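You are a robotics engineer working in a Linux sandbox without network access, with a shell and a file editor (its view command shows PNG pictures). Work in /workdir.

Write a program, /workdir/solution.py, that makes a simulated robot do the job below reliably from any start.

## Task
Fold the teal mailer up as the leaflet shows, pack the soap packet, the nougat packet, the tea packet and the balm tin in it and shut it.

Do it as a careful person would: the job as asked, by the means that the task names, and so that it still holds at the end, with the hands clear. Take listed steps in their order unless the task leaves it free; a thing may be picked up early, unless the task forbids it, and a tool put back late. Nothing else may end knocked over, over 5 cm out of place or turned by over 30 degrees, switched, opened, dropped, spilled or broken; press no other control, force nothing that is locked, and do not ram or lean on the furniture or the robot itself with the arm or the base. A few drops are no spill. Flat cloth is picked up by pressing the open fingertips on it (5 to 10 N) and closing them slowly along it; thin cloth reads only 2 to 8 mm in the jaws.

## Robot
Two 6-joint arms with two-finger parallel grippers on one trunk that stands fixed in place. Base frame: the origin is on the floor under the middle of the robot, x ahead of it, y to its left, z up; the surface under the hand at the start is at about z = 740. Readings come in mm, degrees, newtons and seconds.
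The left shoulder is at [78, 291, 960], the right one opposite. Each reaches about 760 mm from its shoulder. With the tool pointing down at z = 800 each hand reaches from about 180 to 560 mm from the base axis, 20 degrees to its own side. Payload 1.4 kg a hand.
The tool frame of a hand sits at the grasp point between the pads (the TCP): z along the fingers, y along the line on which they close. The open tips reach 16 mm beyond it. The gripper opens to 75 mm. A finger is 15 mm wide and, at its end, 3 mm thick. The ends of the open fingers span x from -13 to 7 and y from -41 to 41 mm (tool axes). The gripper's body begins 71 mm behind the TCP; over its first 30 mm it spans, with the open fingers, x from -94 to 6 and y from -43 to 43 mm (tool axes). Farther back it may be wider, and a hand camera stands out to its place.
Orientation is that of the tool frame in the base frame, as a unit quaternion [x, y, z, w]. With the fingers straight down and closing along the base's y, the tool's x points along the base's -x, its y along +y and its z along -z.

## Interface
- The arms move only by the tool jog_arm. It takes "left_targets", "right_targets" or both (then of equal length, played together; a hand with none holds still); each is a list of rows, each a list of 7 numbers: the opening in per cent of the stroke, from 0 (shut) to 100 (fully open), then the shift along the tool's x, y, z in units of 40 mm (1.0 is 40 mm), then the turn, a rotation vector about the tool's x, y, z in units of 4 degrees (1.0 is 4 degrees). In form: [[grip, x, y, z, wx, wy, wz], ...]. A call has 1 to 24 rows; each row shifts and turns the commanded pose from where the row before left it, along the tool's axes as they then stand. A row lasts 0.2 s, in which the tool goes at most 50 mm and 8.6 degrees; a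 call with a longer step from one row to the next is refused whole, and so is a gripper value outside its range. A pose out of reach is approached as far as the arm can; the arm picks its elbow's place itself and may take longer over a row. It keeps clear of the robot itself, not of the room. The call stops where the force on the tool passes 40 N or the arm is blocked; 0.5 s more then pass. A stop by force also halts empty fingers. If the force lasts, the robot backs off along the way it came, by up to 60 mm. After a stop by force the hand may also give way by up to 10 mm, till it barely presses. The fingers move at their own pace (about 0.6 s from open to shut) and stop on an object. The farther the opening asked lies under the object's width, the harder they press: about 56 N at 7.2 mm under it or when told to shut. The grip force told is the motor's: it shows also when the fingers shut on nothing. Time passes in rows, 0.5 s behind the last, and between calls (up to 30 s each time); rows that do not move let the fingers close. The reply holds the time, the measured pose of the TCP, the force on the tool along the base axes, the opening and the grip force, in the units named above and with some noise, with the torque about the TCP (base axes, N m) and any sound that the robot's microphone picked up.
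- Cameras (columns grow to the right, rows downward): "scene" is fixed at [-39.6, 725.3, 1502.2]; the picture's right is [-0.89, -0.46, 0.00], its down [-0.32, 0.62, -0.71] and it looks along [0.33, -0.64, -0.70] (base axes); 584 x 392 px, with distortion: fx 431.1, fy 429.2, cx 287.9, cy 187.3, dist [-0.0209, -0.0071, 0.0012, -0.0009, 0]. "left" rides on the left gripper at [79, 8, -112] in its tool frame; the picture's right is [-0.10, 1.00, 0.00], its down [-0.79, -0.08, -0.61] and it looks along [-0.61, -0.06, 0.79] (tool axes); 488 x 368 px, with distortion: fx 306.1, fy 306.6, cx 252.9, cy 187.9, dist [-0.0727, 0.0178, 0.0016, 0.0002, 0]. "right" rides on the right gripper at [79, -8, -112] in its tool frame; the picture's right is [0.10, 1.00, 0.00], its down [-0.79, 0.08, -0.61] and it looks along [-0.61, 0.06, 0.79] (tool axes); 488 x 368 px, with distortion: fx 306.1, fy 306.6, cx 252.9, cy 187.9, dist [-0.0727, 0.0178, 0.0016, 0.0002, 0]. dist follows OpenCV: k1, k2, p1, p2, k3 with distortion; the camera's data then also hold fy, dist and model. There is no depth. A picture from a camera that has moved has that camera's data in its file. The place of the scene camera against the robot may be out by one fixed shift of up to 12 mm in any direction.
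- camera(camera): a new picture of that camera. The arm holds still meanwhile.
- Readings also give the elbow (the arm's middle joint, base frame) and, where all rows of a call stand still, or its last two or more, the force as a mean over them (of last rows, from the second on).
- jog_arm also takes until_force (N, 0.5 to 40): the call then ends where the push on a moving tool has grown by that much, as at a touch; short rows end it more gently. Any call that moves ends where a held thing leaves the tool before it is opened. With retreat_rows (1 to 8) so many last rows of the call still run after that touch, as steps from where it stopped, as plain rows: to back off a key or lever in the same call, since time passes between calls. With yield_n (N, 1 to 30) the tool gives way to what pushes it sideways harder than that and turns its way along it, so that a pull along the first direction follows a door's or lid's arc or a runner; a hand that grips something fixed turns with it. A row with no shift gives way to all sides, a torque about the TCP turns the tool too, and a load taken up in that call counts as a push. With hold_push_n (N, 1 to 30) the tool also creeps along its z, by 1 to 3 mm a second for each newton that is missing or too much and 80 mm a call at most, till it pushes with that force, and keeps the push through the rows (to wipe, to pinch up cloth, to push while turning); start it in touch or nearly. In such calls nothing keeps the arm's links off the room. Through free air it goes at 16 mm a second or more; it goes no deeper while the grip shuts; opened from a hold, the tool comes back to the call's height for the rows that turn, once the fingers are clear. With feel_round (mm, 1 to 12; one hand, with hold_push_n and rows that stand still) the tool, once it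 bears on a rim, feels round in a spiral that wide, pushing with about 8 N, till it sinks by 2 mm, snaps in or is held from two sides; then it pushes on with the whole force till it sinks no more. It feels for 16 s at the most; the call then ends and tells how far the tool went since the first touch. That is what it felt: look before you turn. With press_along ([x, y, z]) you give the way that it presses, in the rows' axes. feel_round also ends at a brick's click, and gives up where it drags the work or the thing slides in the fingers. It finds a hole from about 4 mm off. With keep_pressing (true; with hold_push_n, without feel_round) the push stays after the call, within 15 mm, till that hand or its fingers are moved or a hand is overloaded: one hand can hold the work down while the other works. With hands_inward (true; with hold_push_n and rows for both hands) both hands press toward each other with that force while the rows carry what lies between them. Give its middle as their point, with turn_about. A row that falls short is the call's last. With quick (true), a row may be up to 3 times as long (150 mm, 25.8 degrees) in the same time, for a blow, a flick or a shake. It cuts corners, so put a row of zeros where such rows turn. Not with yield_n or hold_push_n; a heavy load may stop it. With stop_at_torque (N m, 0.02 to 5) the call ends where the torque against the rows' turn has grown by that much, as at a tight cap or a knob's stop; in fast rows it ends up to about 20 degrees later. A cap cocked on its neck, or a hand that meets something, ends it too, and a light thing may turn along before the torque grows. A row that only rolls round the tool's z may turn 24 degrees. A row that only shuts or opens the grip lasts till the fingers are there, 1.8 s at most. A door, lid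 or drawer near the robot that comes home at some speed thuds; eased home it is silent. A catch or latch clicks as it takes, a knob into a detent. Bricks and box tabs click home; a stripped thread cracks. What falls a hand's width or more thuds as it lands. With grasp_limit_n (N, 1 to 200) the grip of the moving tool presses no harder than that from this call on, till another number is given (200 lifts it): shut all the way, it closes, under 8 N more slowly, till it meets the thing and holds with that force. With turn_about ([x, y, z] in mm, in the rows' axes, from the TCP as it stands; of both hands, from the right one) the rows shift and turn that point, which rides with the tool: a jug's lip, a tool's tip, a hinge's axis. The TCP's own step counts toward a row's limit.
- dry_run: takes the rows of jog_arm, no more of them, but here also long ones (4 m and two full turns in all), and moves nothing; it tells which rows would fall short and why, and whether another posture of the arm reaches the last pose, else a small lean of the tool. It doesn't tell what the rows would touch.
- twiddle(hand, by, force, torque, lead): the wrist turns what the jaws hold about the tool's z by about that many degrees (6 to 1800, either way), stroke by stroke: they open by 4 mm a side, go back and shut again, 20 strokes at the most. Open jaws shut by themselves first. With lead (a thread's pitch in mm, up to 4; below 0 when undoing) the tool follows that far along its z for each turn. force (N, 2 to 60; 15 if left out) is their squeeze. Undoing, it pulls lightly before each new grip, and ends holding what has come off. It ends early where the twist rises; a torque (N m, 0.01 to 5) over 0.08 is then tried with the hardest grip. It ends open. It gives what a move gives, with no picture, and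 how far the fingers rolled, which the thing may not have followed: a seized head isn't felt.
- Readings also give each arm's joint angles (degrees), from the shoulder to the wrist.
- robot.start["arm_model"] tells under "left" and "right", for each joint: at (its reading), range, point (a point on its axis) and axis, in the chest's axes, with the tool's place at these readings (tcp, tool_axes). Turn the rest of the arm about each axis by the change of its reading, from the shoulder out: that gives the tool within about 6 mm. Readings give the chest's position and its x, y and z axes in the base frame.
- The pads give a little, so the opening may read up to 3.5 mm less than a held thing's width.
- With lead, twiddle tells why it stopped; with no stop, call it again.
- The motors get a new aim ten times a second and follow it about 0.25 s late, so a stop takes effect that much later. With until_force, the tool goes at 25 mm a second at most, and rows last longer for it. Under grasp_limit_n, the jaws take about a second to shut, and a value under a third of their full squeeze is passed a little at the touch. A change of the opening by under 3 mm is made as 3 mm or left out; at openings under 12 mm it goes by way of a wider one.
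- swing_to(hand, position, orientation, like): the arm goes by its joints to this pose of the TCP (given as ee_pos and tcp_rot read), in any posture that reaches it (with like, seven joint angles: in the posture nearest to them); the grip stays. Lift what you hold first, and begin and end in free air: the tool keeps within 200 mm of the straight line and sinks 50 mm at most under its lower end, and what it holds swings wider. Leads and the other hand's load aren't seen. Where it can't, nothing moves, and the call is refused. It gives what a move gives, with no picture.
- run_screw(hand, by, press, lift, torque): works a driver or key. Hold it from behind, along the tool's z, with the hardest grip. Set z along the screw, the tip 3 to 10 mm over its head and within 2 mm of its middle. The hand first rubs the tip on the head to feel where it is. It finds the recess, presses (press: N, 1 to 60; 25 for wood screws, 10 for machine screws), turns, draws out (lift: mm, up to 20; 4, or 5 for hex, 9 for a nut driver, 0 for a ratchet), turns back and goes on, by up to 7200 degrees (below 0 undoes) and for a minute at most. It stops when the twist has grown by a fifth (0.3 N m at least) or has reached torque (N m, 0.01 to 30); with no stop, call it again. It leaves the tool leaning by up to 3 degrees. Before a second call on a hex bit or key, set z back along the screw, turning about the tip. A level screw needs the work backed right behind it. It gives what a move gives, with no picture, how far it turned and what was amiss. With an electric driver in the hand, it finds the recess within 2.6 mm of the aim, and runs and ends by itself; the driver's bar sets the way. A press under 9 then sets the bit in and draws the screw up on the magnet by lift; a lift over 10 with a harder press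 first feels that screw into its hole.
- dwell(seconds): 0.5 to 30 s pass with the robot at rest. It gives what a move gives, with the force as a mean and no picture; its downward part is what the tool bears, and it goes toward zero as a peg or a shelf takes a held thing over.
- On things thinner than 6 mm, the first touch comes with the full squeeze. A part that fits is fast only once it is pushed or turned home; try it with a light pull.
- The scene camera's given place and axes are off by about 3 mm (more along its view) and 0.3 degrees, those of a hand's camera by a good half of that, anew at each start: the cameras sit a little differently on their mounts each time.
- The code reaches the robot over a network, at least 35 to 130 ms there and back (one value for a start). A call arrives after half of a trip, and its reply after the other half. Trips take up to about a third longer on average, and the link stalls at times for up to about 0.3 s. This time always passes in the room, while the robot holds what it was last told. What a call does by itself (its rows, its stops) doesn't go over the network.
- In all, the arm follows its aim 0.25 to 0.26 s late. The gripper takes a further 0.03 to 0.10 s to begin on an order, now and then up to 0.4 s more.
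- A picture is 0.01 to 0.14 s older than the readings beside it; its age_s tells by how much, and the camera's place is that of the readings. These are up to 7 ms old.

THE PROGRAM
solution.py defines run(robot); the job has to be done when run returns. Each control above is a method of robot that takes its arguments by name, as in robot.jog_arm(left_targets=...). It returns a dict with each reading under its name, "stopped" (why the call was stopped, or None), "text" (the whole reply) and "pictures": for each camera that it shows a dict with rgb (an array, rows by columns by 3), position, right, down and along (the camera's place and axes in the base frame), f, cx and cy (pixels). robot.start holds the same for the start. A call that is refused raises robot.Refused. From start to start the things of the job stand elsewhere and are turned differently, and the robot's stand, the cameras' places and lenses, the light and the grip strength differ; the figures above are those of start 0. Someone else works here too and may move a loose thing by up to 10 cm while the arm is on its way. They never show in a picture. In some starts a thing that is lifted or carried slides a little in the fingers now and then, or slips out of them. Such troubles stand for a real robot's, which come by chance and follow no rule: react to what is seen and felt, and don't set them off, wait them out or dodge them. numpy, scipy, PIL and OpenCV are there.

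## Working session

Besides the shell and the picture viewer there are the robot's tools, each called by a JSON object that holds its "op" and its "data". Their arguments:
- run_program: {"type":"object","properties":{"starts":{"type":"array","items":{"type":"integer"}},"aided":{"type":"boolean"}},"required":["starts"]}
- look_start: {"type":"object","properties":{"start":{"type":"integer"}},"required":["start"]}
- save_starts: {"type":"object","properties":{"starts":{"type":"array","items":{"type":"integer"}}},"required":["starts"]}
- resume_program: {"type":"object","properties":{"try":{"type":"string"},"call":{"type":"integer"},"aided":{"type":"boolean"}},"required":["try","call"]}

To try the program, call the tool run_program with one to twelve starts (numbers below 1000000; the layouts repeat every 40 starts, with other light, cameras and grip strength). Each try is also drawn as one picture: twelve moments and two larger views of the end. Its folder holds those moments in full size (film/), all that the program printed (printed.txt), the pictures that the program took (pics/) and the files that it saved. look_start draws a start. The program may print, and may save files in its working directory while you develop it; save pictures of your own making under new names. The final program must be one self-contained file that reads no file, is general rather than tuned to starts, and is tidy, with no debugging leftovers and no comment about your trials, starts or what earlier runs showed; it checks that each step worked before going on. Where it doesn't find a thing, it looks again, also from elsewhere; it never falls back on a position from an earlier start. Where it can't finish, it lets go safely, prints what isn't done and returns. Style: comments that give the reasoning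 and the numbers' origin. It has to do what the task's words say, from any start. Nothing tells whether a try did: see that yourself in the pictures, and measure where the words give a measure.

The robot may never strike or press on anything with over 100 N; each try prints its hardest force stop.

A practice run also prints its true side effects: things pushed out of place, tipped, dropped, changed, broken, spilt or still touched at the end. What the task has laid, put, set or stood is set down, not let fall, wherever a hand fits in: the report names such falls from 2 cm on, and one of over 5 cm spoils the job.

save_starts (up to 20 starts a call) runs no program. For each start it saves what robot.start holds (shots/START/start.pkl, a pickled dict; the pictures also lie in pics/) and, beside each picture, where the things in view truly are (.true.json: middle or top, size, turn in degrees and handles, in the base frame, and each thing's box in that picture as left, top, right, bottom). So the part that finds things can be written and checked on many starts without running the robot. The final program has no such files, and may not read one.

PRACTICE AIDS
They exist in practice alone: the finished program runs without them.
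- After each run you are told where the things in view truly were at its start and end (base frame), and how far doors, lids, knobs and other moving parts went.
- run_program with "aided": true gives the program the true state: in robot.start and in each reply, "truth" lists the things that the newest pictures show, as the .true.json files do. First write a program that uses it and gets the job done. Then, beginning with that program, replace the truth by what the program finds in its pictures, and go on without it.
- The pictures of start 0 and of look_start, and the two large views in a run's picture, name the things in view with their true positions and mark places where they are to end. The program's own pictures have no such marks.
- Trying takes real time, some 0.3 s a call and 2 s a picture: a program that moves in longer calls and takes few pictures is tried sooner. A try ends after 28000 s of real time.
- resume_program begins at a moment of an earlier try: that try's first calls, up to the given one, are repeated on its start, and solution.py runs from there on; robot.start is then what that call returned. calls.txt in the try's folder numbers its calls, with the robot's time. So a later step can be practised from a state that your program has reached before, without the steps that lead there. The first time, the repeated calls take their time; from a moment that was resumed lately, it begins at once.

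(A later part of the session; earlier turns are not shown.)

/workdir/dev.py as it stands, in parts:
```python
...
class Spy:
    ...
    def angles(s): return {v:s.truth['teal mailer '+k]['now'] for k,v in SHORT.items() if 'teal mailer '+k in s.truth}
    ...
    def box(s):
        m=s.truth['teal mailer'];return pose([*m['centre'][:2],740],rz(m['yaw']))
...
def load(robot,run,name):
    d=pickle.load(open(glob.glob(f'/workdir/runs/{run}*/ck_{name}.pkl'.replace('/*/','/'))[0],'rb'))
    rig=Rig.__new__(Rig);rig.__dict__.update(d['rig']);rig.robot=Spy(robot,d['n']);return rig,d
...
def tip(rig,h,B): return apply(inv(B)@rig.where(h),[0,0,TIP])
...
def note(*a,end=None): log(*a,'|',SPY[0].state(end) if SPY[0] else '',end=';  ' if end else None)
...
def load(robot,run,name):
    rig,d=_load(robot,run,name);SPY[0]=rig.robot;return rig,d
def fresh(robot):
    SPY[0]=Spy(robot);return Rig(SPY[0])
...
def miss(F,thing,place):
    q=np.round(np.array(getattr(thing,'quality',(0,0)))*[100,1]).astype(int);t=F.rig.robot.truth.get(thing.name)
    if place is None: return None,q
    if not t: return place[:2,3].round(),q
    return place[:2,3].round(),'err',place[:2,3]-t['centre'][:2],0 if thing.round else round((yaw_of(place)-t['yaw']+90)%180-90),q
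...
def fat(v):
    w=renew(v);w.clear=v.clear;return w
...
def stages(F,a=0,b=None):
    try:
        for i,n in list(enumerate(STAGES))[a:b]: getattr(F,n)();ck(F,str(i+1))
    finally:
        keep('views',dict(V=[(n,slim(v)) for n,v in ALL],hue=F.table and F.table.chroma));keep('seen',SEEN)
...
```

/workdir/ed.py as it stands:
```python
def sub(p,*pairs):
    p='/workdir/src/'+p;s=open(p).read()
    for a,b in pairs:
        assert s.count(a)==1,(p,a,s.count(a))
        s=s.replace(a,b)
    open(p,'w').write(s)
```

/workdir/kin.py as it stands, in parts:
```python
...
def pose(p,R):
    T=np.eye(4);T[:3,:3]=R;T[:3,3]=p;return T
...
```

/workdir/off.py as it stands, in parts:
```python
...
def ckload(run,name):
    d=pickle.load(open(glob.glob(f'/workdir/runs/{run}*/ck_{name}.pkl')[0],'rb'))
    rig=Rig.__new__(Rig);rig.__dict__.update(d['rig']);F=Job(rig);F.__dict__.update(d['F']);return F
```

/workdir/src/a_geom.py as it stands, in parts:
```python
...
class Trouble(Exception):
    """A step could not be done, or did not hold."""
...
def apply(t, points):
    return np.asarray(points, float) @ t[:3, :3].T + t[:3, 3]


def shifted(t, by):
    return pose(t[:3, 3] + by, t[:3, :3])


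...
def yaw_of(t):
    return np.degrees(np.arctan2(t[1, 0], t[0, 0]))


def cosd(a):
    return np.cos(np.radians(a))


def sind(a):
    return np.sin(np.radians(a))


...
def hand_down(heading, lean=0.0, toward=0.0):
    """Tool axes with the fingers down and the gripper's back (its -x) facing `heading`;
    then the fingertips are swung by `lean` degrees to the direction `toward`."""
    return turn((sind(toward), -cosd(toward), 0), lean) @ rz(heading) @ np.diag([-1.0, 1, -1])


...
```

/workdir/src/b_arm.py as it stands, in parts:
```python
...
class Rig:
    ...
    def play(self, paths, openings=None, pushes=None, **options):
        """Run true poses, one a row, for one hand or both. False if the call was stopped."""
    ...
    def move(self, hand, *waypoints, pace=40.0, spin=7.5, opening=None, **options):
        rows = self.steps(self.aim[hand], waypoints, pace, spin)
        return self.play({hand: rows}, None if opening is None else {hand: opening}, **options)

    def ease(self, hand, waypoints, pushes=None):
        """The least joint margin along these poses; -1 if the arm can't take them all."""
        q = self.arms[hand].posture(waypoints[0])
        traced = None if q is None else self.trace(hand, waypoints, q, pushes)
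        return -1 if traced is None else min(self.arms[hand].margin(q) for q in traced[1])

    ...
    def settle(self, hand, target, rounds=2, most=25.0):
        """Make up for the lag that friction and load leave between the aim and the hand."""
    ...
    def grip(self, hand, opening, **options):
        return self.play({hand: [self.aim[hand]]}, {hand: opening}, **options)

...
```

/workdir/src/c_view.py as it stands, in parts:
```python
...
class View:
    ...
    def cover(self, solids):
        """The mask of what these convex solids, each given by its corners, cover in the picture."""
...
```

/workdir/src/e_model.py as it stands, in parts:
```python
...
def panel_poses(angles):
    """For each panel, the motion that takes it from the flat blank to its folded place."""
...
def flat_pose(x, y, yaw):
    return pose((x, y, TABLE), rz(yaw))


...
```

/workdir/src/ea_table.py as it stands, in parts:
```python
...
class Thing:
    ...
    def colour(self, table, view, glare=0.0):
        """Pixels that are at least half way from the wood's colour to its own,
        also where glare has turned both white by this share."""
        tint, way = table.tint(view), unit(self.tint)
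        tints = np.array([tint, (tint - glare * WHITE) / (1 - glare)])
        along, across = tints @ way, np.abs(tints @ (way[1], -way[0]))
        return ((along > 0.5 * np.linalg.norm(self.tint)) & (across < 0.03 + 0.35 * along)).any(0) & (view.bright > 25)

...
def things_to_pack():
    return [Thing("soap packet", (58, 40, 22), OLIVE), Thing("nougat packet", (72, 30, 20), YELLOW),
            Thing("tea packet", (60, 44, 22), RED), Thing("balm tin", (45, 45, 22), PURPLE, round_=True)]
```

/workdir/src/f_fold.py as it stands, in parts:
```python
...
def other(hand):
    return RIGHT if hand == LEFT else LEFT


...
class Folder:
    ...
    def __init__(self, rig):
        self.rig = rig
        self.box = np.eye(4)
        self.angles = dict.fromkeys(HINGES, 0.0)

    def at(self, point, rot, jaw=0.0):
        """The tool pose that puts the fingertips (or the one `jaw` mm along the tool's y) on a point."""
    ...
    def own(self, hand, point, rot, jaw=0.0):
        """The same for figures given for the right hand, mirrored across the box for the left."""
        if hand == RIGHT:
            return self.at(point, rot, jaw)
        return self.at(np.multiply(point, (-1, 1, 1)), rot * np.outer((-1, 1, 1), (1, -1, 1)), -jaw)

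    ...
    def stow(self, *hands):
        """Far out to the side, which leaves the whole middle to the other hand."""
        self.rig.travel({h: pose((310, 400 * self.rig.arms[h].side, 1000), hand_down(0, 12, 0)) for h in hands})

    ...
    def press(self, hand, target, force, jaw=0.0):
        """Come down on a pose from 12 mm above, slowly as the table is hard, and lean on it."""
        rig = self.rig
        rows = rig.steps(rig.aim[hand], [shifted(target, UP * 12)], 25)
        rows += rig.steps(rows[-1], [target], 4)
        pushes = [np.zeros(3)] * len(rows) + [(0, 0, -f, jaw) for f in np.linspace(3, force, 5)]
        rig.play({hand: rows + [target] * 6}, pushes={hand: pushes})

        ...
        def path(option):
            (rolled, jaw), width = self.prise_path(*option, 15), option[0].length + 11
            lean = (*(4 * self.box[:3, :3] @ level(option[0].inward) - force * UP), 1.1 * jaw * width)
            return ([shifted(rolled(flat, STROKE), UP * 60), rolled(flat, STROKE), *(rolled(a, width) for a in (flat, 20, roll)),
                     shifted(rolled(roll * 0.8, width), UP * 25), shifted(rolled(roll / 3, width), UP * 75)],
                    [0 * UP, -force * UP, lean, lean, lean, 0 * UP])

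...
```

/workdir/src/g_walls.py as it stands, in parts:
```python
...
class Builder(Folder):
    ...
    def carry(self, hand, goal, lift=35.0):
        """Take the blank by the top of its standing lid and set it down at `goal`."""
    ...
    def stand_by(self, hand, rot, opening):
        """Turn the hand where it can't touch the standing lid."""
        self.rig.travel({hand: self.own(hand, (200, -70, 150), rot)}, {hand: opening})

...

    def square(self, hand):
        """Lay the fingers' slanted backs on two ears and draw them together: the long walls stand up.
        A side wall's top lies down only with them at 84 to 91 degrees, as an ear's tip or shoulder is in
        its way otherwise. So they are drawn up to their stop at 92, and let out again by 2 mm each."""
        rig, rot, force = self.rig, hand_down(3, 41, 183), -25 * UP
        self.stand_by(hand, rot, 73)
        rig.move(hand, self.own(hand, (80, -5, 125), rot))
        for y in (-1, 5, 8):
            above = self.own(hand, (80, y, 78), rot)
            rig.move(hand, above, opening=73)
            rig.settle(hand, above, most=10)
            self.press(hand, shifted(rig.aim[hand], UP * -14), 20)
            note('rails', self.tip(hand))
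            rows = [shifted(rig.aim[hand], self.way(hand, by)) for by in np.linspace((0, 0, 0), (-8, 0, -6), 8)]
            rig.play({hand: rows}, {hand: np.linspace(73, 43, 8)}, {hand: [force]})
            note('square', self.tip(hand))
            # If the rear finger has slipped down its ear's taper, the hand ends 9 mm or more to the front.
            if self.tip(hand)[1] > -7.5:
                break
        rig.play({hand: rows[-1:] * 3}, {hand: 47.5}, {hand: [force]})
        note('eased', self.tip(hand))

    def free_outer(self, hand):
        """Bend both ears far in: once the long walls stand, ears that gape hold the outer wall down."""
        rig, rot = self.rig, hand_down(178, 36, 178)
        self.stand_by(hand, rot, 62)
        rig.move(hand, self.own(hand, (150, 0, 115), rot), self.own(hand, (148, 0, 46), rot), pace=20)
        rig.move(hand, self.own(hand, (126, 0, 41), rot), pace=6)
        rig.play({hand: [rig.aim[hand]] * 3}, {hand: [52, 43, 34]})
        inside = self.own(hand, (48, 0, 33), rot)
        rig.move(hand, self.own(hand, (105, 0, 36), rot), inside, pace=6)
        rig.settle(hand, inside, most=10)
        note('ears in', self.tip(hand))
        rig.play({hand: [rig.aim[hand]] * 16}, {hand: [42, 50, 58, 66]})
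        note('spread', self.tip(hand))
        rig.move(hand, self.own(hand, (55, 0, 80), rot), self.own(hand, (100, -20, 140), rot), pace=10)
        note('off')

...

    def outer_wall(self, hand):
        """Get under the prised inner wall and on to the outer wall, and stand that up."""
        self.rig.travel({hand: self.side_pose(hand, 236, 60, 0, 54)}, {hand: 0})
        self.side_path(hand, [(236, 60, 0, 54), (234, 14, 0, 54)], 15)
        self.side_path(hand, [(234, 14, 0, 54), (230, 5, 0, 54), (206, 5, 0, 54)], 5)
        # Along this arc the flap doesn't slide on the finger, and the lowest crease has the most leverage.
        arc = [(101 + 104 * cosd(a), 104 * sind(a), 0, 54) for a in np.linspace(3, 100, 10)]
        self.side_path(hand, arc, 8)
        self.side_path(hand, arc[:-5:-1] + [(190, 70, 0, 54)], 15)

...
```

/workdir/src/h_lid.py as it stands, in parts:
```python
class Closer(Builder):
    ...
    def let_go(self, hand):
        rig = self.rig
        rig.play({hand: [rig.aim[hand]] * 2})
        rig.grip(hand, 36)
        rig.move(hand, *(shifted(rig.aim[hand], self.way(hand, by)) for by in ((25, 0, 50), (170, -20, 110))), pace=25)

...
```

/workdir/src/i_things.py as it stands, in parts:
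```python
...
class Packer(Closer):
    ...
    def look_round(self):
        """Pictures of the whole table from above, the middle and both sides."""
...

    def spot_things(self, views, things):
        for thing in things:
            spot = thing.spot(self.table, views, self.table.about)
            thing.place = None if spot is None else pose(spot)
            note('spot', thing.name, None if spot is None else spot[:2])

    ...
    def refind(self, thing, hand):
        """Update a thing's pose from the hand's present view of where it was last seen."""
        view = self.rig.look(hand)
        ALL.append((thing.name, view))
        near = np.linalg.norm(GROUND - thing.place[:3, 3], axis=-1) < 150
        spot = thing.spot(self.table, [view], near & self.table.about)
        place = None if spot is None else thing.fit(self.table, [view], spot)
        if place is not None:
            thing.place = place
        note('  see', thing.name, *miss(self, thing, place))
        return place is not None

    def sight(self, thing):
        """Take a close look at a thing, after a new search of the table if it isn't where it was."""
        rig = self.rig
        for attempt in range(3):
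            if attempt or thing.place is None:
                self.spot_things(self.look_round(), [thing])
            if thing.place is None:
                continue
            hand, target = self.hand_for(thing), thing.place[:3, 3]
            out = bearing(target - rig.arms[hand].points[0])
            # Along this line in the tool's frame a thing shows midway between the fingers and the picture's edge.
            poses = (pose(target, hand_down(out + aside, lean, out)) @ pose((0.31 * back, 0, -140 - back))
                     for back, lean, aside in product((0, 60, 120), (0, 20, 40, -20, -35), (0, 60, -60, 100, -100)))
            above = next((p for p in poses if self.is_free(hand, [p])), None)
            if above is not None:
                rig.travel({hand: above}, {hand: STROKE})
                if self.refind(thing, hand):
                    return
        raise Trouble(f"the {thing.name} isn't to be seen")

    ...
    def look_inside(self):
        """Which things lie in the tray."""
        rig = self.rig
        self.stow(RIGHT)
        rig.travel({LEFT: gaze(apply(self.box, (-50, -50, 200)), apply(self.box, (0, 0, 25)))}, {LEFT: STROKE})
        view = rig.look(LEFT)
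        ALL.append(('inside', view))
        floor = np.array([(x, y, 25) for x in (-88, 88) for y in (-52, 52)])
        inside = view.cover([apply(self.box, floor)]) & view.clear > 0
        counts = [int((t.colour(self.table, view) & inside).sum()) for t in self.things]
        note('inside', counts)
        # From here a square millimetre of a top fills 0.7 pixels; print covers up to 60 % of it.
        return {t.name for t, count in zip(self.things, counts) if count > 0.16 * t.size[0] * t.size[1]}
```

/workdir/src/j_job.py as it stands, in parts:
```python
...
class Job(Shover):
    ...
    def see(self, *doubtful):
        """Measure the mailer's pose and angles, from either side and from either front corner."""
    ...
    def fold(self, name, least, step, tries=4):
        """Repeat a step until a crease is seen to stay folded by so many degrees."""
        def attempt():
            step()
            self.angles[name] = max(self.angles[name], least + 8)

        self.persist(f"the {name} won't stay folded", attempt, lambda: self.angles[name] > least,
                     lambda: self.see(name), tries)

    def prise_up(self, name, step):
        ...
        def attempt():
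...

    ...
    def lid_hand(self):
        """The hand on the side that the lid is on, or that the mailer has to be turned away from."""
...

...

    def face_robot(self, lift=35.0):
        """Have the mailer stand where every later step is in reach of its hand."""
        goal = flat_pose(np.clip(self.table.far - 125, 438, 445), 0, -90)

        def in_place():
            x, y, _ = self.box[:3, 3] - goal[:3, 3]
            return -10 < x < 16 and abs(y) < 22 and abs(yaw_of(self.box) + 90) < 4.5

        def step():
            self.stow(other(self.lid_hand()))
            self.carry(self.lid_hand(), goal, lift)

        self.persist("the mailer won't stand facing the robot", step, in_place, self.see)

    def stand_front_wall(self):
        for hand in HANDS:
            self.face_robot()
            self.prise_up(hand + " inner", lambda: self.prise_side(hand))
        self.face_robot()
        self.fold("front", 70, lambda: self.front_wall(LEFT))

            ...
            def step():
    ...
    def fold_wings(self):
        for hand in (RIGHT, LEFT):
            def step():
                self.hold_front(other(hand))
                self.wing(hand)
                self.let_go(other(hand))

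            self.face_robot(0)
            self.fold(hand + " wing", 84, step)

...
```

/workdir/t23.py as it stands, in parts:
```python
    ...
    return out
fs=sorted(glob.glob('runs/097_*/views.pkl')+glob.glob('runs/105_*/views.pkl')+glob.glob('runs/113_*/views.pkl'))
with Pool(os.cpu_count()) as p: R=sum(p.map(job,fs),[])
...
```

View /workdir/v/m.png

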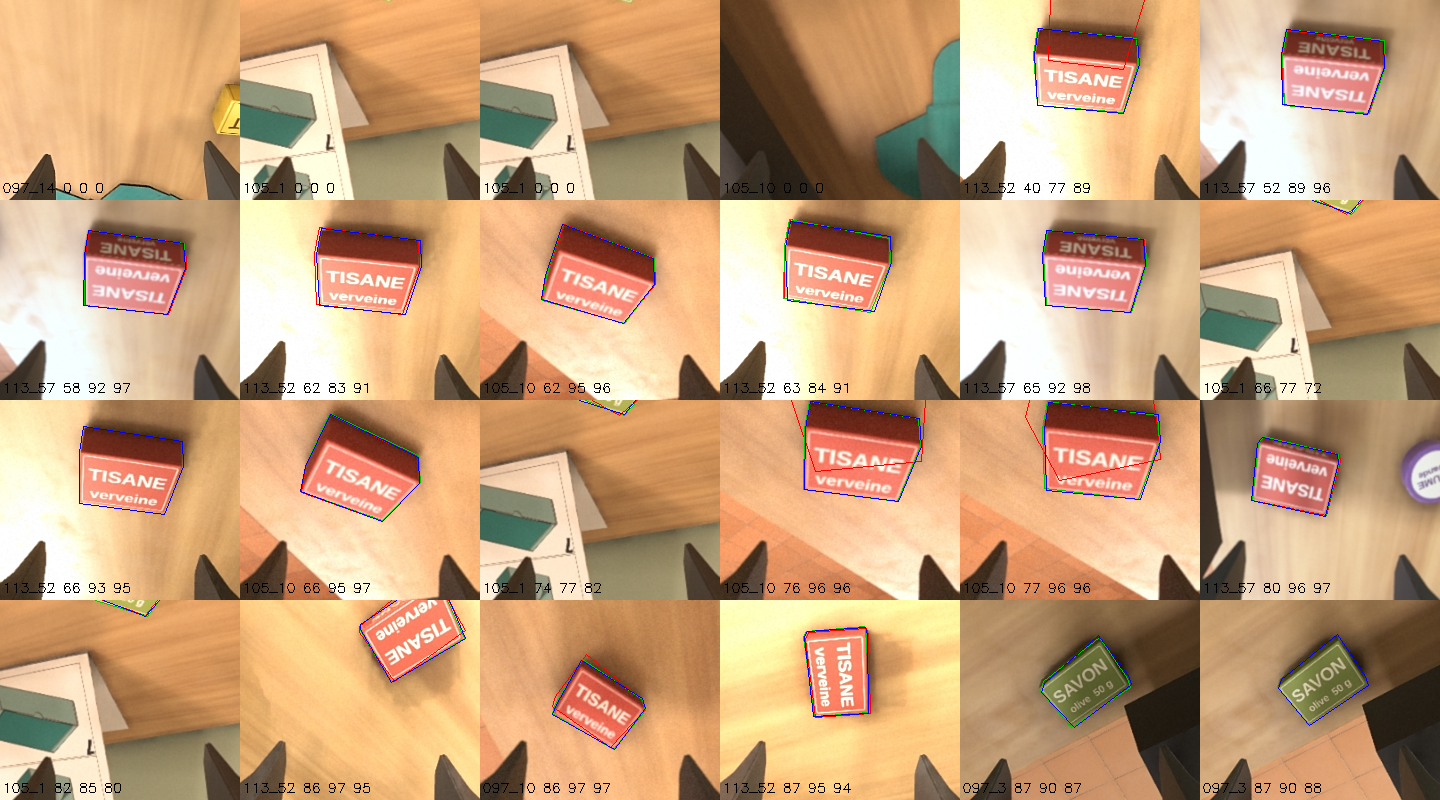

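```bash
cd /workdir && python - <<'E'
from ed import sub
sub('i_things.py',
('''        spot = thing.spot(self.table, [view], near & self.table.about)
        place = None if spot is None else thing.fit(self.table, [view], spot)
        if place is not None:
            thing.place = place
        note('  see', thing.name, *miss(self, thing, place))
        return place is not None
''','''        overlap, place = max((thing.fit(self.table, view, near & self.table.about, glare) for glare in (0, 0.4, 0.6)),
                             key=lambda fit: fit[0])
        note('  see', thing.name, *miss(self, thing, place), round(overlap, 2))
        # A thing in full view overlaps by 0.9 or more.
        if overlap > 0.7:
            thing.place = place
        return overlap > 0.7
'''),
('''    def spot_things(self, views, things):
        for thing in things:
            spot = thing.spot(self.table, views, self.table.about)''','''    def spot_things(self, views, things, glare=0.0):
        for thing in things:
            spot = thing.spot(self.table, views, self.table.about, glare)'''),
("self.spot_things(self.look_round(), [thing])","self.spot_things(self.look_round(), [thing], 0.4 * (attempt > 1))"))
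s=open('dev.py').read()
s=s.replace("q=np.round(np.array(getattr(thing,'quality',(0,0)))*[100,1]).astype(int);t=","q='';t=");open('dev.py','w').write(s)
E
cat > t24.py <<'E'
from dev import *
for f in sorted(glob.glob('runs/097_*/views.pkl')+glob.glob('runs/105_*/views.pkl')+glob.glob('runs/113_*/views.pkl')):
    d=pickle.load(open(f,'rb'));vs=[v for n,v in d['V'] if n=='inside']
    c=f.replace('views','ck_11')
    if not vs or not os.path.exists(c): continue
    F=pickle.load(open(c,'rb'))['F'];v=fat(vs[-1]);floor = np.array([(x, y, 25) for x in (-88, 88) for y in (-52, 52)])
    ins=v.cover([apply(F['box'], floor)]) & v.clear > 0
    print(f.split('/')[1],[[int(100*(t.colour(F['table'],v,g)&ins).sum()/t.size[0]/t.size[1]) for g in (0,.4)] for t in things_to_pack()])
E
python t24.py
```

```text
097_start0 [[68, 103], [75, 79], [53, 78], [32, 44]]
097_start11 [[58, 92], [70, 74], [47, 75], [27, 39]]
097_start12 [[60, 91], [62, 66], [51, 75], [30, 42]]
097_start13 [[63, 98], [66, 69], [46, 72], [26, 35]]
097_start14 [[72, 101], [73, 80], [55, 78], [38, 46]]
097_start2 [[56, 90], [69, 73], [40, 70], [26, 35]]
097_start6 [[66, 102], [69, 74], [50, 76], [27, 37]]
097_start8 [[60, 94], [62, 67], [47, 72], [26, 37]]
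097_start9 [[58, 93], [69, 73], [47, 74], [27, 38]]
105_start10 [[60, 95], [72, 77], [49, 76], [28, 37]]
105_start15 [[65, 97], [67, 72], [52, 75], [30, 42]]
105_start16 [[59, 98], [66, 71], [48, 74], [29, 42]]
105_start18 [[59, 98], [69, 73], [38, 71], [25, 34]]
105_start19 [[52, 84], [70, 74], [50, 72], [31, 48]]
105_start3 [[64, 100], [73, 79], [50, 77], [29, 44]]
105_start5 [[59, 94], [71, 75], [45, 72], [27, 39]]
105_start7 [[64, 98], [75, 79], [47, 75], [28, 39]]
113_start41 [[66, 101], [80, 85], [43, 76], [27, 39]]
113_start43 [[51, 84], [72, 78], [46, 72], [31, 47]]
113_start44 [[56, 88], [73, 76], [47, 73], [24, 31]]
113_start50 [[65, 97], [69, 74], [54, 79], [27, 42]]
113_start51 [[65, 99], [72, 76], [56, 80], [31, 43]]
```

```bash
cd /workdir && python - <<'E'
from ed import sub
import re
s=open('src/g_walls.py').read()
a=s.index('    def square(');b=s.index('    def free_outer')
s=s[:a]+'''    def square(self, hand):
        """Lay the fingers' slanted backs on two ears and draw them together: the long walls stand up.
        A side wall's top lies down only with them at 82 to 91 degrees, as an ear's tip or shoulder is in
        its way otherwise. So they are drawn toward their stop at 92, and then let out a little."""
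        rig, rot, y = self.rig, hand_down(3, 41, 183), -3.0
        self.stand_by(hand, rot, 72)
        rig.move(hand, self.own(hand, (80, -5, 125), rot))
        self.press(hand, self.own(hand, (80, y, 64), rot), 12)
        for gap, z in ((72, 64), (62, 62), (52, 60), (42, 58), (45.5, 58)):
            # The lid's weight draws the back wall outward, and the hand would ride along and topple it.
            y = np.clip(y - self.tip(hand)[1] - 3.5, -14, -3)
            rig.play({hand: [self.own(hand, (80, y, z), rot)] * 3}, {hand: np.linspace(rig.opening[hand], gap, 4)[1:]},
                     {hand: [-22 * UP]})
            note('square', round(y), self.tip(hand))
            if self.tip(hand)[1] > 7 or self.tip(hand)[2] < 30:
                raise Trouble("the fingers slid off the ears")

'''+s[b:]
open('src/g_walls.py','w').write(s)
sub('g_walls.py',
('''    def outer_wall(self, hand):
        """Get under the prised inner wall and on to the outer wall, and stand that up."""
''','''    def outer_wall(self, hand):
        """Get under the prised inner wall, and stand the outer wall up by it. The steeper the inner wall
        is, and the more often it has slipped off the finger, the farther in that has to go."""
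        radius = 104 - min(0.6 * max(self.angles[hand + " inner"] - 20, 0) + 5 * self.misses, 18)
'''),
("(230, 5, 0, 54), (206, 5, 0, 54)], 5)","(230, 5, 0, 54), (102 + radius, 5, 0, 54)], 5)"),
("(101 + 104 * cosd(a), 104 * sind(a), 0, 54)","(101 + radius * cosd(a), radius * sind(a), 0, 54)"))
sub('j_job.py',
('''        def attempt():
            step()
            self.angles[name] = max(self.angles[name], least + 8)

''','''        def attempt():
            step()
            self.angles[name] = max(self.angles[name], least + 8)
            self.misses += 1

        self.misses = 0
'''))
sub('f_fold.py',("        self.angles = dict.fromkeys(HINGES, 0.0)\n","        self.angles = dict.fromkeys(HINGES, 0.0)\n        self.misses = 0         # tries at the present fold that didn't hold\n"))
sub('i_things.py',("t.colour(self.table, view) & inside","t.colour(self.table, view, 0.4) & inside"))
E
cat off.py | head -30; cat > t25.py <<'E'
from dev import *
from off import *
F=ckload('113_start49','9');rig=F.rig
def path(F,hand,goal,lift=35):
    start=F.box
    first, grasp, clear = (F.own(hand, point, hand_down(180, lean, 180)) for point, lean in (
            (apply(panel_poses(F.angles)["lid"], (35, 216, 0)), 45), ((35, 58, 160), 45), ((115, 45, 232), 35)))
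    grasp, clear, back = inv(start) @ grasp, inv(start) @ clear, pose((0, 0, -60))
    return [start@clear,first@back,first,start@grasp,shifted(start@grasp,UP*lift),goal@grasp]
for B in (85,74,60):
  F.angles['back']=B
  for x in (440,460,480):
    row=[]
    for y in (-90,-54,-25,0,25,54):
        F.box=flat_pose(x,y,-90);row.append('%3d/%3d'%tuple(rig.ease(h,path(F,h,flat_pose(440,0,-90))) for h in HANDS))
    print(B,x,*row)
E
python t25.py
```

```text
from dev import *
def ckload(run,name):
    d=pickle.load(open(glob.glob(f'/workdir/runs/{run}*/ck_{name}.pkl')[0],'rb'))
    rig=Rig.__new__(Rig);rig.__dict__.update(d['rig']);F=Job(rig);F.__dict__.update(d['F']);return F
85 440  11/  5  12/  9  11/ 11  10/ 13   8/ 14   6/ 14
85 460  -1/ -1   4/  4   5/  6   4/  7   3/  7   1/  7
85 480  -1/ -1  -1/ -1  -1/ -1  -1/ -1  -1/ -1  -1/ -1
74 440  -1/  5  12/  9  11/ 11  10/ 13   8/ 14   6/ 12
74 460  -1/ -1  -1/  1  -1/  0  -1/ -1  -1/ -1   1/ -1
74 480  -1/ -1  -1/ -1  -1/ -1  -1/ -1  -1/ -1  -1/ -1
60 440  -1/ -1  -1/ -1  -1/ -1  -1/ -1  -1/ -1  -1/ -1
60 460  -1/ -1  -1/ -1  -1/ -1  -1/ -1  -1/ -1  -1/ -1
60 480  -1/ -1  -1/ -1  -1/ -1  -1/ -1  -1/ -1  -1/ -1
```

```bash
cd /workdir && cat src/ia_shove.py; for d in runs/105_* runs/113_*; do echo -n "$(basename $d | sed s/start//) "; awk '/== ck 5 /{f=1} f' $d/log.txt | grep -E '^(SEE|carried|== ck)' | sed -E 's/^SEE \[ *([0-9]+).*/\1/; s/^carried.*/C/; s/== ck ([0-9]+).*/|/' | uniq | head -40 | tr '\n' ' '; echo; done
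```

```text
# ------------------------------------------------------- lining the blank up

# The flat blank can't be gripped, so a fingertip pushes it by its rim. It then slides and turns
# about its centroid as if the table's friction acted on a ring of this radius.
CENTROID, FRICTION_RADIUS = np.array([0.0, 55.0]), 130.0
# Places on the rim with room for the fingertip, and the direction square to the rim there.
RIM = [(40, -114.6, 90), (80, -114.6, 90), (146.5, -80, 180), (146.5, 80, 180), (195, -52.2, 90), (195, 52.2, -90),
       (218.8, -28, 180), (218.8, 28, 180), (135, 182, 180), (111, 208.4, -109), (81.9, 243, 180), (15, 275.8, -90),
       (46, 275.8, -90)]
RIM += [(-x, y, 180 - a) for x, y, a in RIM]
SHOVES = np.array([(*place, length) for place in RIM for length in (20, 40, 65, 95, 130, 170)], float)
RUN_UP = 18.0


def as_complex(points):
    return points[..., 0] + 1j * points[..., 1]


def as_points(numbers):
    return np.stack([numbers.real, numbers.imag], -1)


def slide(centre, heading, shoves, shares):
    """The blank's centroid and heading, and the fingertip's place, that share of the way through
    each shove. All are complex numbers in the base frame."""
    arm, way = as_complex(shoves[..., :2] - CENTROID), np.exp(1j * np.radians(shoves[..., 2]))
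    curve = (arm.conj() * way).imag / FRICTION_RADIUS ** 2 + 1e-9
    path = shares * shoves[..., 3] / np.abs(way + 1j * curve * arm)
    turned = np.exp(1j * curve * path)
    centre, heading = centre + heading * way * (turned - 1) / (1j * curve), heading * turned
    return centre, heading, centre + heading * arm


class Shover(Packer):
    """Brings the flat blank to lie across the table, where both hands can reach its long walls."""

    jammed = ()     # the places on the rim at which the fingertip got stuck

    def misplaced(self, centre, heading, slack=1.0):
        """How far (mm, a degree counting 2.5) the blank is from that pose; the lid may lie to either side."""
        near = max(335, self.table.near + 80)
        across = np.abs(centre.imag + 15 * np.sign(heading.real)) - 25 * slack
        ahead = np.abs(centre.real - (near + 425) / 2) - max(425 - near, 20) / 2 - 12 * (slack - 1)
        askew = np.degrees(np.arcsin(np.abs(heading.imag).clip(0, 1))) - 5 * slack
        return np.linalg.norm(np.maximum([across, ahead, 2.5 * askew], 0), axis=0)

    def crowding(self, points, margin):
        """How far points come within a margin of the leaflet or a thing."""
        room = self.table.to_leaflet[cell_of(as_points(points))]
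        for thing in self.things:
            room = np.minimum(room, np.abs(points - as_complex(thing.place[:2, 3])) - 36)
        return np.maximum(margin - room, 0)

    def shove_costs(self, centre, heading):
        """For each of some poses and every shove: the pose that follows, and what speaks against it."""
        centre, heading = centre[:, None, None], heading[:, None, None]
        centres, headings, tips = slide(centre, heading, SHOVES[:, None], np.linspace(0, 1, 4))
        tips[..., 0] -= RUN_UP * (heading * np.exp(1j * np.radians(SHOVES[:, None, 2])))[..., 0]
        rim = centres[..., None] + headings[..., None] * as_complex(OUTLINE[::2] - CENTROID)
        reach = np.minimum(np.abs(tips - (60 + 300j)), np.abs(tips - (60 - 300j)))
        on_table = self.table.to_edge
        unsafe = ((reach > 620) | (tips.real < 235) | (on_table[cell_of(as_points(tips))] < 16)
                  | (self.crowding(tips, 35) > 0)).any(-1)
        # The blank must not come nearer to the leaflet or the table's edge than it is, or than is safe.
        crowded = self.crowding(rim, 10).max(-1) + np.maximum(75 - on_table[cell_of(as_points(centres))], 0)
        worse = (crowded - crowded[..., :1]).max(-1)
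        cost = 14 + 0.06 * SHOVES[:, 3] + 0.15 * np.maximum(reach - 520, 0).max(-1) + 15 * worse + 1e4 * unsafe
        return centres[..., -1], headings[..., -1], cost, 3 * crowded[..., -1]

    def blank_state(self):
        return as_complex(apply(self.box, (*CENTROID, 0))), np.exp(1j * np.radians(yaw_of(self.box)))

    def plan_shoves(self):
        """The shoves, ranked by the best that a beam search of four moves makes of each."""
        centre, heading = (np.array([v]) for v in self.blank_state())
        spent, best, first = np.zeros(1), np.full(len(SHOVES), np.inf), None
        for _ in range(4):
            centre, heading, cost, crowded = self.shove_costs(centre, heading)
            first = np.arange(len(SHOVES)) if first is None else np.repeat(first, len(SHOVES))
            centre, heading, spent = centre.ravel(), heading.ravel(), (spent[:, None] + cost).ravel()
            left = self.misplaced(centre, heading) + crowded.ravel()
            total = spent + left + 15 * (left > 0)
            np.minimum.at(best, first, total)
            # Of plans that end alike only the cheapest goes on, which keeps the beam varied.
            order = np.argsort(total)
            keys = np.c_[as_points(centre / 25), np.angle(heading) / 0.15].round()[order]
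            kept = order[np.sort(np.unique(keys, axis=0, return_index=True)[1])[:70]]
            centre, heading, spent, first = centre[kept], heading[kept], spent[kept], first[kept]
        return [SHOVES[i] for i in np.argsort(best) if best[i] < 5e3]

    def digging(self, hand, place, way):
        """By how many newtons the soft arm presses harder on the table for each newton of drag.
        Near 1, the fingertip jams."""
        arm = self.rig.arms[hand]
        q = arm.posture(place)
        return arm.yielding(q, way)[2] / arm.yielding(q, UP)[2]

    def shove_path(self, shove):
        """A hand that can do this shove, its poses, and the forces that keep the tip sliding on the table."""
        centre, heading = self.blank_state()
        tips = slide(centre, heading, shove, np.linspace(0, 1, int(shove[3] / 8) + 1))[2]
        tips = np.r_[tips[0] - np.array([RUN_UP, 12, 6]) * heading * np.exp(1j * np.radians(shove[2])), tips]
        points = np.c_[as_points(tips), np.full(len(tips), TABLE - 1)]
        ways = [unit(way) for way in np.gradient(points, axis=0)]
        pushes = [3.5 * way - 6.0 * UP for way in ways]
        for hand in sorted(HANDS, key=lambda h: np.linalg.norm(points.mean(0) - self.rig.arms[h].points[0])):
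            out = bearing(points.mean(0) - self.rig.arms[hand].points[0])
            for lean, aside in product((0, 15, 30, 42, -15), (0, 70, -70, 105, -105)):
                rot = hand_down(out + aside, lean, out)
                poses = [pose(p - rot @ (0, 0, TIP), rot) for p in points]
                checked = [poses[0], poses[len(poses) // 2], poses[-1]]
                if (self.is_free(hand, [shifted(poses[0], UP * 60), *checked, shifted(poses[-1], UP * 60)])
                        and self.rig.ease(hand, poses[::3], pushes[::3]) > 2
                        and max(self.digging(hand, poses[i], ways[i]) for i in (0, -1)) < 0.5):
                    return hand, poses, pushes
        return None

    def shove(self):
        rig = self.rig
        for shove in self.plan_shoves()[:40]:
            if tuple(shove[:2]) not in self.jammed[-3:] and (path := self.shove_path(shove)):
                break
        else:
            raise Trouble("no fingertip can get at the blank's rim")
        hand, poses, pushes = path
        centre, heading, _ = slide(*self.blank_state(), shove, 1.0)
        note('shove', hand, shove, 'expect', as_points(centre - heading * as_complex(CENTROID)).round(), round(np.degrees(np.angle(heading))))
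        self.stow(other(hand))
        rig.travel({hand: shifted(poses[0], UP * 60)}, {hand: 0})
        rig.move(hand, shifted(poses[0], UP * 14), pace=25)
        rig.settle(hand, shifted(poses[0], UP * 14), most=12)
        self.press(hand, shifted(rig.aim[hand], UP * -14), 6)
        rig.play({hand: poses + poses[-1:] * 2}, pushes={hand: pushes})
        push, way = pushes[-1], unit(poses[-1][:3, 3] - poses[-2][:3, 3])
        # Friction varies, so what is left of the way is made up with more push.
        for _ in range(3):
            lag = (poses[-1] - rig.where(hand))[:3, 3] @ way
            note('   lag', round(lag))
            if not 8 < lag < 70:
                break
            push = push + way * min(3, lag / (rig.arms[hand].yielding(rig.joints(hand), way) @ way))
            rig.play({hand: poses[-1:] * 3}, pushes={hand: [push]})
        if lag > 25:
            self.jammed += (tuple(shove[:2]),)
        rig.back_off(hand, [shifted(rig.where(hand), UP * 60)], push, pace=10)
        self.box = flat_pose(*as_points(centre - heading * as_complex(CENTROID)), np.degrees(np.angle(heading)))

    def see_blank(self):
        """Find the flat blank anew from both sides."""
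        self.park(*HANDS, out=220)
        views = [self.rig.look(h) for h in HANDS]
        self.box, _, agreement = fit_mailer(views, search_blank(views)[0], {})
        note('blank', self.box[:2, 3].round(), round(yaw_of(self.box)), round(agreement, 2))
        if agreement < 0.7:
            self.find_blank()

    def line_up(self):
        # Where the leaflet leaves little room, less and less is asked for.
        slacks = iter(np.linspace(1.7, 3.3, 17))

        def in_place():
            self.see_blank()
            return self.misplaced(*self.blank_state(), slack=next(slacks)) == 0

        self.persist("the blank won't be pushed into place", self.shove, in_place, tries=16)
105_1 
105_10 | C 445 | 445 443 | 443 442 | 442 | 442 443 | 443 448 | 452 455 | 460 462 | 
105_15 | C 449 | 453 454 | 454 | 454 455 | 458 459 | 460 463 464 | C 457 463 C 460 465 | C 463 C 461 C 460 467 473 | 
105_16 | C 441 | 441 443 449 | 447 | 447 | 451 452 | 452 455 457 | 462 C 459 465 | C 458 464 475 | 
105_17 | C 449 | 451 450 449 | 448 | 448 | 448 445 443 441 
105_18 | C 444 | 444 445 450 | 448 | 448 450 | 450 451 | 451 459 | C 453 457 461 | C 453 458 452 | 
105_19 | C 446 | 449 447 | 447 | 447 448 | 450 457 | 453 456 463 465 | C 457 461 C 457 462 | C 460 466 475 | 
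105_3 | C 445 | 446 449 459 | C 445 | 445 | 447 450 | 450 452 | 457 460 | 464 474 | 
105_5 | C 444 | 446 447 448 | 446 445 | 445 446 | 448 450 | 449 453 454 | 456 457 | 459 461 | 
105_7 | C 446 | 446 447 444 | 444 | 443 | 444 446 | 446 448 455 | 462 C 459 464 | C 460 469 472 | 
113_41 | C 450 | 452 455 | 453 | 453 454 | 455 456 | 456 458 457 | 459 461 | C 451 454 457 | 
113_43 | C 445 | 445 457 | C 445 446 445 | 445 446 | 449 450 | 451 453 | 457 461 | C 454 459 470 | 
113_44 | C 446 | 447 449 | 448 | 448 | 449 452 | 448 451 453 | 457 | 458 456 | 
113_48 | C 445 | 448 449 453 | 453 452 | 452 
113_49 | C 445 | 448 | 448 449 | 449 | 475 466 452 453 452 453 452 453 452 453 452 453 452 453 452 453 
113_50 | C 446 | 447 453 | 451 | 451 | 453 460 | 457 459 461 | C 455 459 463 | C 459 465 459 | 
113_51 | C 448 | 448 449 451 | 450 451 | 450 | 452 453 454 | 455 459 | 464 C 459 463 | C 458 462 470 | 
113_52 | C 445 | 445 | 444 445 | 444 | 448 446 | 447 449 
113_53 | C 443 | 444 445 | 444 | 444 | 544 546 554 552 550 552 550 552 553 552 
113_57 | C 447 | 450 448 | 447 | 445 446 | 449 | 449 450 451 
```

```bash
cd /workdir && cat src/h_lid.py; awk '/== ck 11 /{f=1} f' runs/105_start15/log.txt | cut -c1-150 | head -60
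```

```text
class Closer(Builder):
    """The steps on the lid, once the tray stands."""

    @staticmethod
    def lid_pose(lid, tuck=0.0, panel="tuck"):
        return panel_poses({"back": 89.0, "lid": lid, "tuck": tuck})[panel]

    def hold_front(self, hand):
        """Hold the tray by its front wall, where neither the packed things nor the lid are in the way."""
        rig, rot = self.rig, hand_down(180, 40, 180)
        self.stand_by(hand, rot, 36)
        grasp = self.own(hand, (42, -57, 39), rot)
        rig.move(hand, shifted(grasp, self.way(hand, (30, 0, 55))), pace=30)
        rig.move(hand, grasp, pace=10)
        rig.grip(hand, 0)
        rig.play({hand: [grasp] * 4}, pushes={hand: [(0, 0, -f) for f in (4, 8, 12)]})
        note('front', rig.gap(hand), self.tip(hand))

    def let_go(self, hand):
        rig = self.rig
        rig.play({hand: [rig.aim[hand]] * 2})
        rig.grip(hand, 36)
        rig.move(hand, *(shifted(rig.aim[hand], self.way(hand, by)) for by in ((25, 0, 50), (170, -20, 110))), pace=25)

    def bend(self, hand, panel, point, rot, stages, lid=0.0, hold=0.5):
        """Take a flap of the lid by its faces and turn it about its crease through (lid, flap) angles.
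        A push would only lean the lid over; a grip that turns puts next to no force on it."""
        rig, back = self.rig, pose((0, 0, -65))

        def place(lean, angle):
            return panel_poses({"back": 89.0, "lid": lid + lean, panel: angle})[panel]

        upright = place(-lid, 0)
        grasp = inv(upright) @ inv(self.box) @ self.own(hand, apply(upright, (*point, CARD / 2)), rot)
        first, peak, rest = ([self.box @ place(*key) @ grasp for key in np.linspace(a, b, 12)]
                             for a, b in zip(stages[:1] + stages, stages))
        rig.travel({hand: first[0] @ back}, {hand: 70})
        rig.move(hand, first[0], pace=12)
        rig.grip(hand, 0)
        note('gripped', rig.gap(hand))
        rig.move(hand, *peak, spin=4.5)
        rig.robot.dwell(seconds=hold)
        note('bent', self.tip(hand), apply(inv(self.box) @ peak[-1], (0, 0, TIP)))
        rig.move(hand, *rest)
        rig.grip(hand, 24)
        rig.move(hand, rest[-1] @ back, pace=20)
        note('off')

    def wing(self, hand):
        """Folded nearly flat between the jaws, a wing springs back to just over a right angle."""
        rig, rot = self.rig, hand_down(180, 70, 180)

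        def go(keys, pace):
            rows, gaps = [], []
            for a, b in zip(keys, keys[1:]):
                count = int(np.ceil(np.abs(np.subtract(b, a)).max() / pace))
                for x, near, far in np.linspace(a, b, count + 1)[1:]:
                    rows.append(self.own(hand, (x, (near + far) / 2, 112), rot))
                    gaps.append(far - near)
            rig.play({hand: rows + rows[-1:] * 2}, {hand: gaps})
            note('   ', np.round(keys[-1]), self.tip(hand), rig.gap(hand))

        self.stand_by(hand, hand_down(180, 48, 180), 70)
        self.bend(hand, hand + " wing", (87.2 + 29, 114.6 + 60), hand_down(180, 48, 180), [(0, 0), (0, 110), (0, 58)])
        rig.move(hand, self.own(hand, (165, 45, 135), hand_down(180, 60, 180)), self.own(hand, (140, 56, 112), rot),
                 pace=25, opening=58)
        go([(140, 27, 85), (76, 27, 85)], 6)
        go([(76, 27, 85), (70, 28, 63), (38, 28, 61)], 5)
        go([(38, 28, 61), (38, 45, 58), (38, 55, 55)], 3)
        rig.robot.dwell(seconds=6)
        note('flat',rig.gap(hand),rig.reading[hand+'_grasp_force'])
        go([(38, 53, 56), (38, 42, 58), (42, 39, 59), (68, 39, 59), (85, 31, 63), (125, 31, 63)], 6)
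        rig.move(hand, self.own(hand, (170, 20, 150), hand_down(180, 55, 180)), pace=25)
        note('off')

    def tuck(self, hand):
        self.bend(hand, "tuck", (48, 224.3 + 22), hand_down(180, 70, 180), [(0, 12), (-9, 94), (0, 56)], hold=20)

    def astride(self, hand, lid, tuck, gap=None, pitch=None):
        """The pose with one fingertip on the lid and one on the tuck, and the opening for it.
        The farther out the tuck is pushed, the less the lid gives way; but that finger
        has to stay above the front wall."""
        upper = apply(self.lid_pose(lid, panel="lid"), (-15, 224.3 - 22, -2))
        reach = min(41.0, 109.7 * cosd(lid) - 7)
        span = upper - apply(self.lid_pose(lid, tuck), (-15, 224.3 + reach, -1))
        gap = np.linalg.norm(span) if gap is None else gap
        pitch = np.degrees(np.arctan2(span[2], span[1])) if pitch is None else pitch
        return self.own(hand, upper, rx(pitch) @ hand_down(180, 38, 180), -gap / 2), gap

    def hold_rim(self, hand):
        """Press on a side wall's top from outside, where the lid and its wing can pass the finger."""
        rig, rot = self.rig, rolled_hand(42)
        spot = self.own(hand, (91, -8, 63), rot)
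        self.stand_by(hand, rot, 0)
        rig.move(hand, self.own(hand, (115, -10, 95), rot), shifted(spot, UP * 10), pace=25)
        rig.settle(hand, shifted(spot, UP * 10), most=8)
        self.press(hand, shifted(rig.aim[hand], UP * -10), 28)
        note('rim', self.tip(hand), rig.force(hand))

    def shut(self, hand):
        rig = self.rig
        self.hold_rim(other(hand))

        def go(*keys):
            rig.track(hand, [self.astride(hand, *key) for key in keys])

        behind = shifted(self.astride(hand, 0, 0, 0, 15)[0], self.way(hand, (0, 28, 0)))
        self.stand_by(hand, rx(15) @ hand_down(180, 38, 180), 0)
        rig.move(hand, shifted(behind, self.way(hand, (150, -30, 0))), shifted(behind, self.way(hand, (120, 0, 0))), behind, pace=25)
        go((0, 0, 0, 15), (15, 0, 0, 10), (30, 0, 0, 0), (40, 0, 0, -10), (48, 0, 0, -10),
           (48, 60), (48, 72), (48, 84), (48, 95), (49, 105), (50, 115), (56, 115), (62, 114), (68, 112), (73, 110),
           (78, 106))
        self.lift_off(other(hand))
        rows = [self.astride(hand, lid, 0, 45, 6)[0] for lid in np.r_[78:92:2, 91, 91]]
        rig.play({hand: rows}, {hand: 45}, {hand: [(*self.way(hand, (0, -1, -force)), 22 * rig.arms[hand].side)
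                                                   for force in (3, 4, 5, 6, 8, 10)]})
        note('pressed', rig.force(hand), self.tip(hand, 22 * rig.arms[hand].side))
        self.rise(hand)
        note('done')
== ck 11 at call 851 t=1368
gripped 2.2 | #855 lid=-3 T=5
carried | #858 lid=2 T=2 x=456 y=-2
   #860 right hand out of reach, approached as far as the arm can: row 1 (row 1: the arm can't take that pose from this posture; short by 0.0 mm and 3
put | #863 T=11
SEE [457.  -1.] -90.9 err 0 1 -0.0 T~18 0.49 | #873 
front 2.6 [-43.5 -55.8  37.9] | #878 x=461
gripped 2.0 | #882 
bent [ 76.9  31.3 125.9] [ 77.3  31.2 120.2] | #885 rw=109
off | #888 rw=58
    [76 27 85] [ 83.2  57.  107.1] 58.0 | #890 rw=97
    [38 28 61] [ 44.2  45.6 108.2] 32.6 | #891 lid=-0 rw=143
    [38 55 55] [ 43.4  54.4 109.4] 7.8 | #892 rw=172
flat 7.8 44.2 | #893 
    [125  31  63] [125.2  47.6 112.1] 32.4 | #894 rw=102
off | #895 
SEE [463.   0.] -90.9 err 1 2 -0.3 rw~105 0.54 | #908 
gripped 2.2 | #912 lid=-3 T=4
carried | #915 lid=3 T=2 x=459
put | #918 T=11
SEE [460.   1.] -91.2 err 1 2 -0.6 T~18 0.52 | #928 
front 2.4 [ 44.4 -56.5  39.4] | #933 lid=1 x=465
gripped 2.0 | #937 
bent [-76.7  33.  126. ] [-77.3  31.2 120.2] | #940 lw=110
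off | #943 lw=58
    [76 27 85] [-83.   57.1 108.8] 58.0 | #945 lw=101
    [38 28 61] [-42.8  45.6 107.8] 32.4 | #946 lid=-0 lw=142
    [38 55 55] [-41.   53.8 109.7] 8.4 | #947 lw=172
flat 8.4 42.5 | #948 
    [125  31  63] [-124.8   47.4  112.9] 31.6 | #949 lw=102
off | #950 
SEE [465.  -0.] -91.0 err 0 1 -0.1 lw~107 0.55 | #963 
== ck 12 at call 963 t=1564
gripped 2.0 | #967 lid=-2 T=3
carried | #970 lid=4 T=2 x=463
put | #973 lid=2 T=10
SEE [463.   1.] -90.5 err 0 2 0.0  0.55 | #983 
gripped 2.2 | #987 lid=-2 T=3
carried | #990 lid=3 T=2 x=461
put | #993 lid=1 T=10
SEE [461.   1.] -90.0 err 0 2 0.0  0.54 | #1003 
gripped 2.2 | #1007 lid=-2 T=3
carried | #1010 lid=3
put | #1013 lid=2 T=10
SEE [460.   0.] -90.6 err -0 2 -0.8 rw~110 0.54 | #1023 
front 2.4 [ 45.3 -56.1  38.7] | #1028 x=465
gripped 2.0 | #1031 lid=-2 T=14
bent [-48.2  52.3 171.5] [-48.   54.6 170. ] | #1033 lid=-6 T=92
off | #1036 T=54
SEE [467.  -2.] -90.7 err 1 1 -0.1 T~54 rw~113 0.50 | #1049 
rim [ 96.9 -13.6  50.5] [ 2.5  0.1 24. ] | #1054 lid=-1
   #1083 stopped: stopped in row 3 (left hand): the held thing left the tool; the commanded pose is now the measured one
pressed [-0.6  1.4 10. ] [  7.4 -38.2  59.5] | #1090 lid=90 T=90 x=473 yaw=-93
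done | #1091 x=475
SEE [473.  -2.] -92.0 err -2 1 -0.2 lw~109 rw~113 0.80 | #1101 
== ck 13 at call 1101 t=1772
wall 2095
```

```bash
cd /workdir && python - <<'E'
from ed import sub
sub('h_lid.py',
('''    def hold_front(self, hand):
        """Hold the tray by its front wall, where neither the packed things nor the lid are in the way."""
        rig, rot = self.rig, hand_down(180, 40, 180)
        self.stand_by(hand, rot, 36)
        grasp = self.own(hand, (42, -57, 39), rot)
        rig.move(hand, shifted(grasp, self.way(hand, (30, 0, 55))), pace=30)
        rig.move(hand, grasp, pace=10)
        rig.grip(hand, 0)
        rig.play({hand: [grasp] * 4}, pushes={hand: [(0, 0, -f) for f in (4, 8, 12)]})
        note('front', rig.gap(hand), self.tip(hand))
''','''    def take_front(self, hand):
        """Grip the front wall, where neither the packed things nor the lid are in the way."""
        rig, rot = self.rig, hand_down(180, 40, 180)
        self.stand_by(hand, rot, 36)
        grasp = self.own(hand, (42, -56.6 - 45 * cosd(self.angles["front"]), 39), rot)
        rig.move(hand, shifted(grasp, self.way(hand, (30, 0, 55))), pace=30)
        rig.move(hand, grasp, pace=10)
        rig.grip(hand, 0)
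        if not 1 < rig.gap(hand) < 8:
            raise Trouble("the jaws missed the front wall")

    def drag(self, hand, goal):
        """Slide the tray to `goal` by its front wall, which the jaws draw upright."""
        self.take_front(hand)
        self.box = goal
        grasp = self.own(hand, (42, -60, 41), hand_down(180, 40, 180))
        self.rig.move(hand, grasp, pace=5, spin=2)
        self.rig.settle(hand, grasp, most=15)
        note('dragged', self.tip(hand))
        self.let_go(hand)

    def hold_front(self, hand):
        self.take_front(hand)
        self.rig.play({hand: [self.rig.aim[hand]] * 4}, pushes={hand: [(0, 0, -f) for f in (4, 8, 12)]})
        note('front', self.rig.gap(hand), self.tip(hand))
'''))
sub('j_job.py',
("    def face_robot(self, lift=35.0):","    def face_robot(self):"),
("return -10 < x < 16 and abs(y) < 22 and abs(yaw_of(self.box) + 90) < 4.5","return -10 < x < 13 and abs(y) < 20 and abs(yaw_of(self.box) + 90) < 4.5"),
('''            self.stow(other(self.lid_hand()))
            self.carry(self.lid_hand(), goal, lift)
''','''            if self.angles["front"] > 60:
                hand = LEFT if self.box[1, 3] > 0 else RIGHT
                self.stow(other(hand))
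                self.drag(hand, goal)
            else:
                self.stow(other(self.lid_hand()))
                self.carry(self.lid_hand(), goal)
'''))
s=open('src/j_job.py').read().replace('face_robot(0)','face_robot()');open('src/j_job.py','w').write(s)
E
cat S.py; cat > solution.py <<'E'
import sys;sys.path.insert(0,'/workdir')
from dev import *
@guarded
def run(robot):
    F=Job(fresh(robot));stages(F,0,7)
    k=int(abs(robot.start['left_ee_pos'][0]))%3
    stages(F,7,7+k)
    F.stow(RIGHT);F.drag(LEFT,flat_pose(465,-25,-96));F.see()
    stages(F,7+k)
E
```

```text
"""condensed batch summary"""
import sys,glob,re,os
n=sys.argv[1] if len(sys.argv)>1 else sorted(os.listdir('/workdir/runs'))[-1][:3]
for d in sorted(glob.glob(f'/workdir/runs/{n}_*'),key=lambda d:int(d.split('start')[-1])):
    L=open(d+'/log.txt').read().split('\n');out=[];see=0;st={}
    for l in L:
        if '|' in l: st.update(re.findall(r'(\w+)=(-?\d+)',l.split('|')[-1]))
        if l.startswith(('SEE','shove','aside')): see+=1
        m=re.match(r'== ck (\w+) at call (\d+) t=(\d+)',l)
        if m: out.append(f'[{m[1]}:{see}]');see=0;t=m[3]
        elif l.startswith('TROUBLE'): out.append('!'+l[8:60].split('|')[0].strip()+';')
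        elif 'limit at' in l: out.append('FORCE'+l.split()[0])
        elif 'blocked' in l: out.append('BLOCK'+l.split()[0])
        elif 'out of reach' in l: out.append('REACH'+l.split()[0])
        elif re.match(r'(dev\.)?\w*(Trouble|Error)',l): out.append('END '+l[:90])
        elif l.startswith('wall'): out.append(l)
    print(d.split('_')[-1],' '.join(out),'| lid=%s T=%s'%(st.get('lid'),st.get('T')))
```

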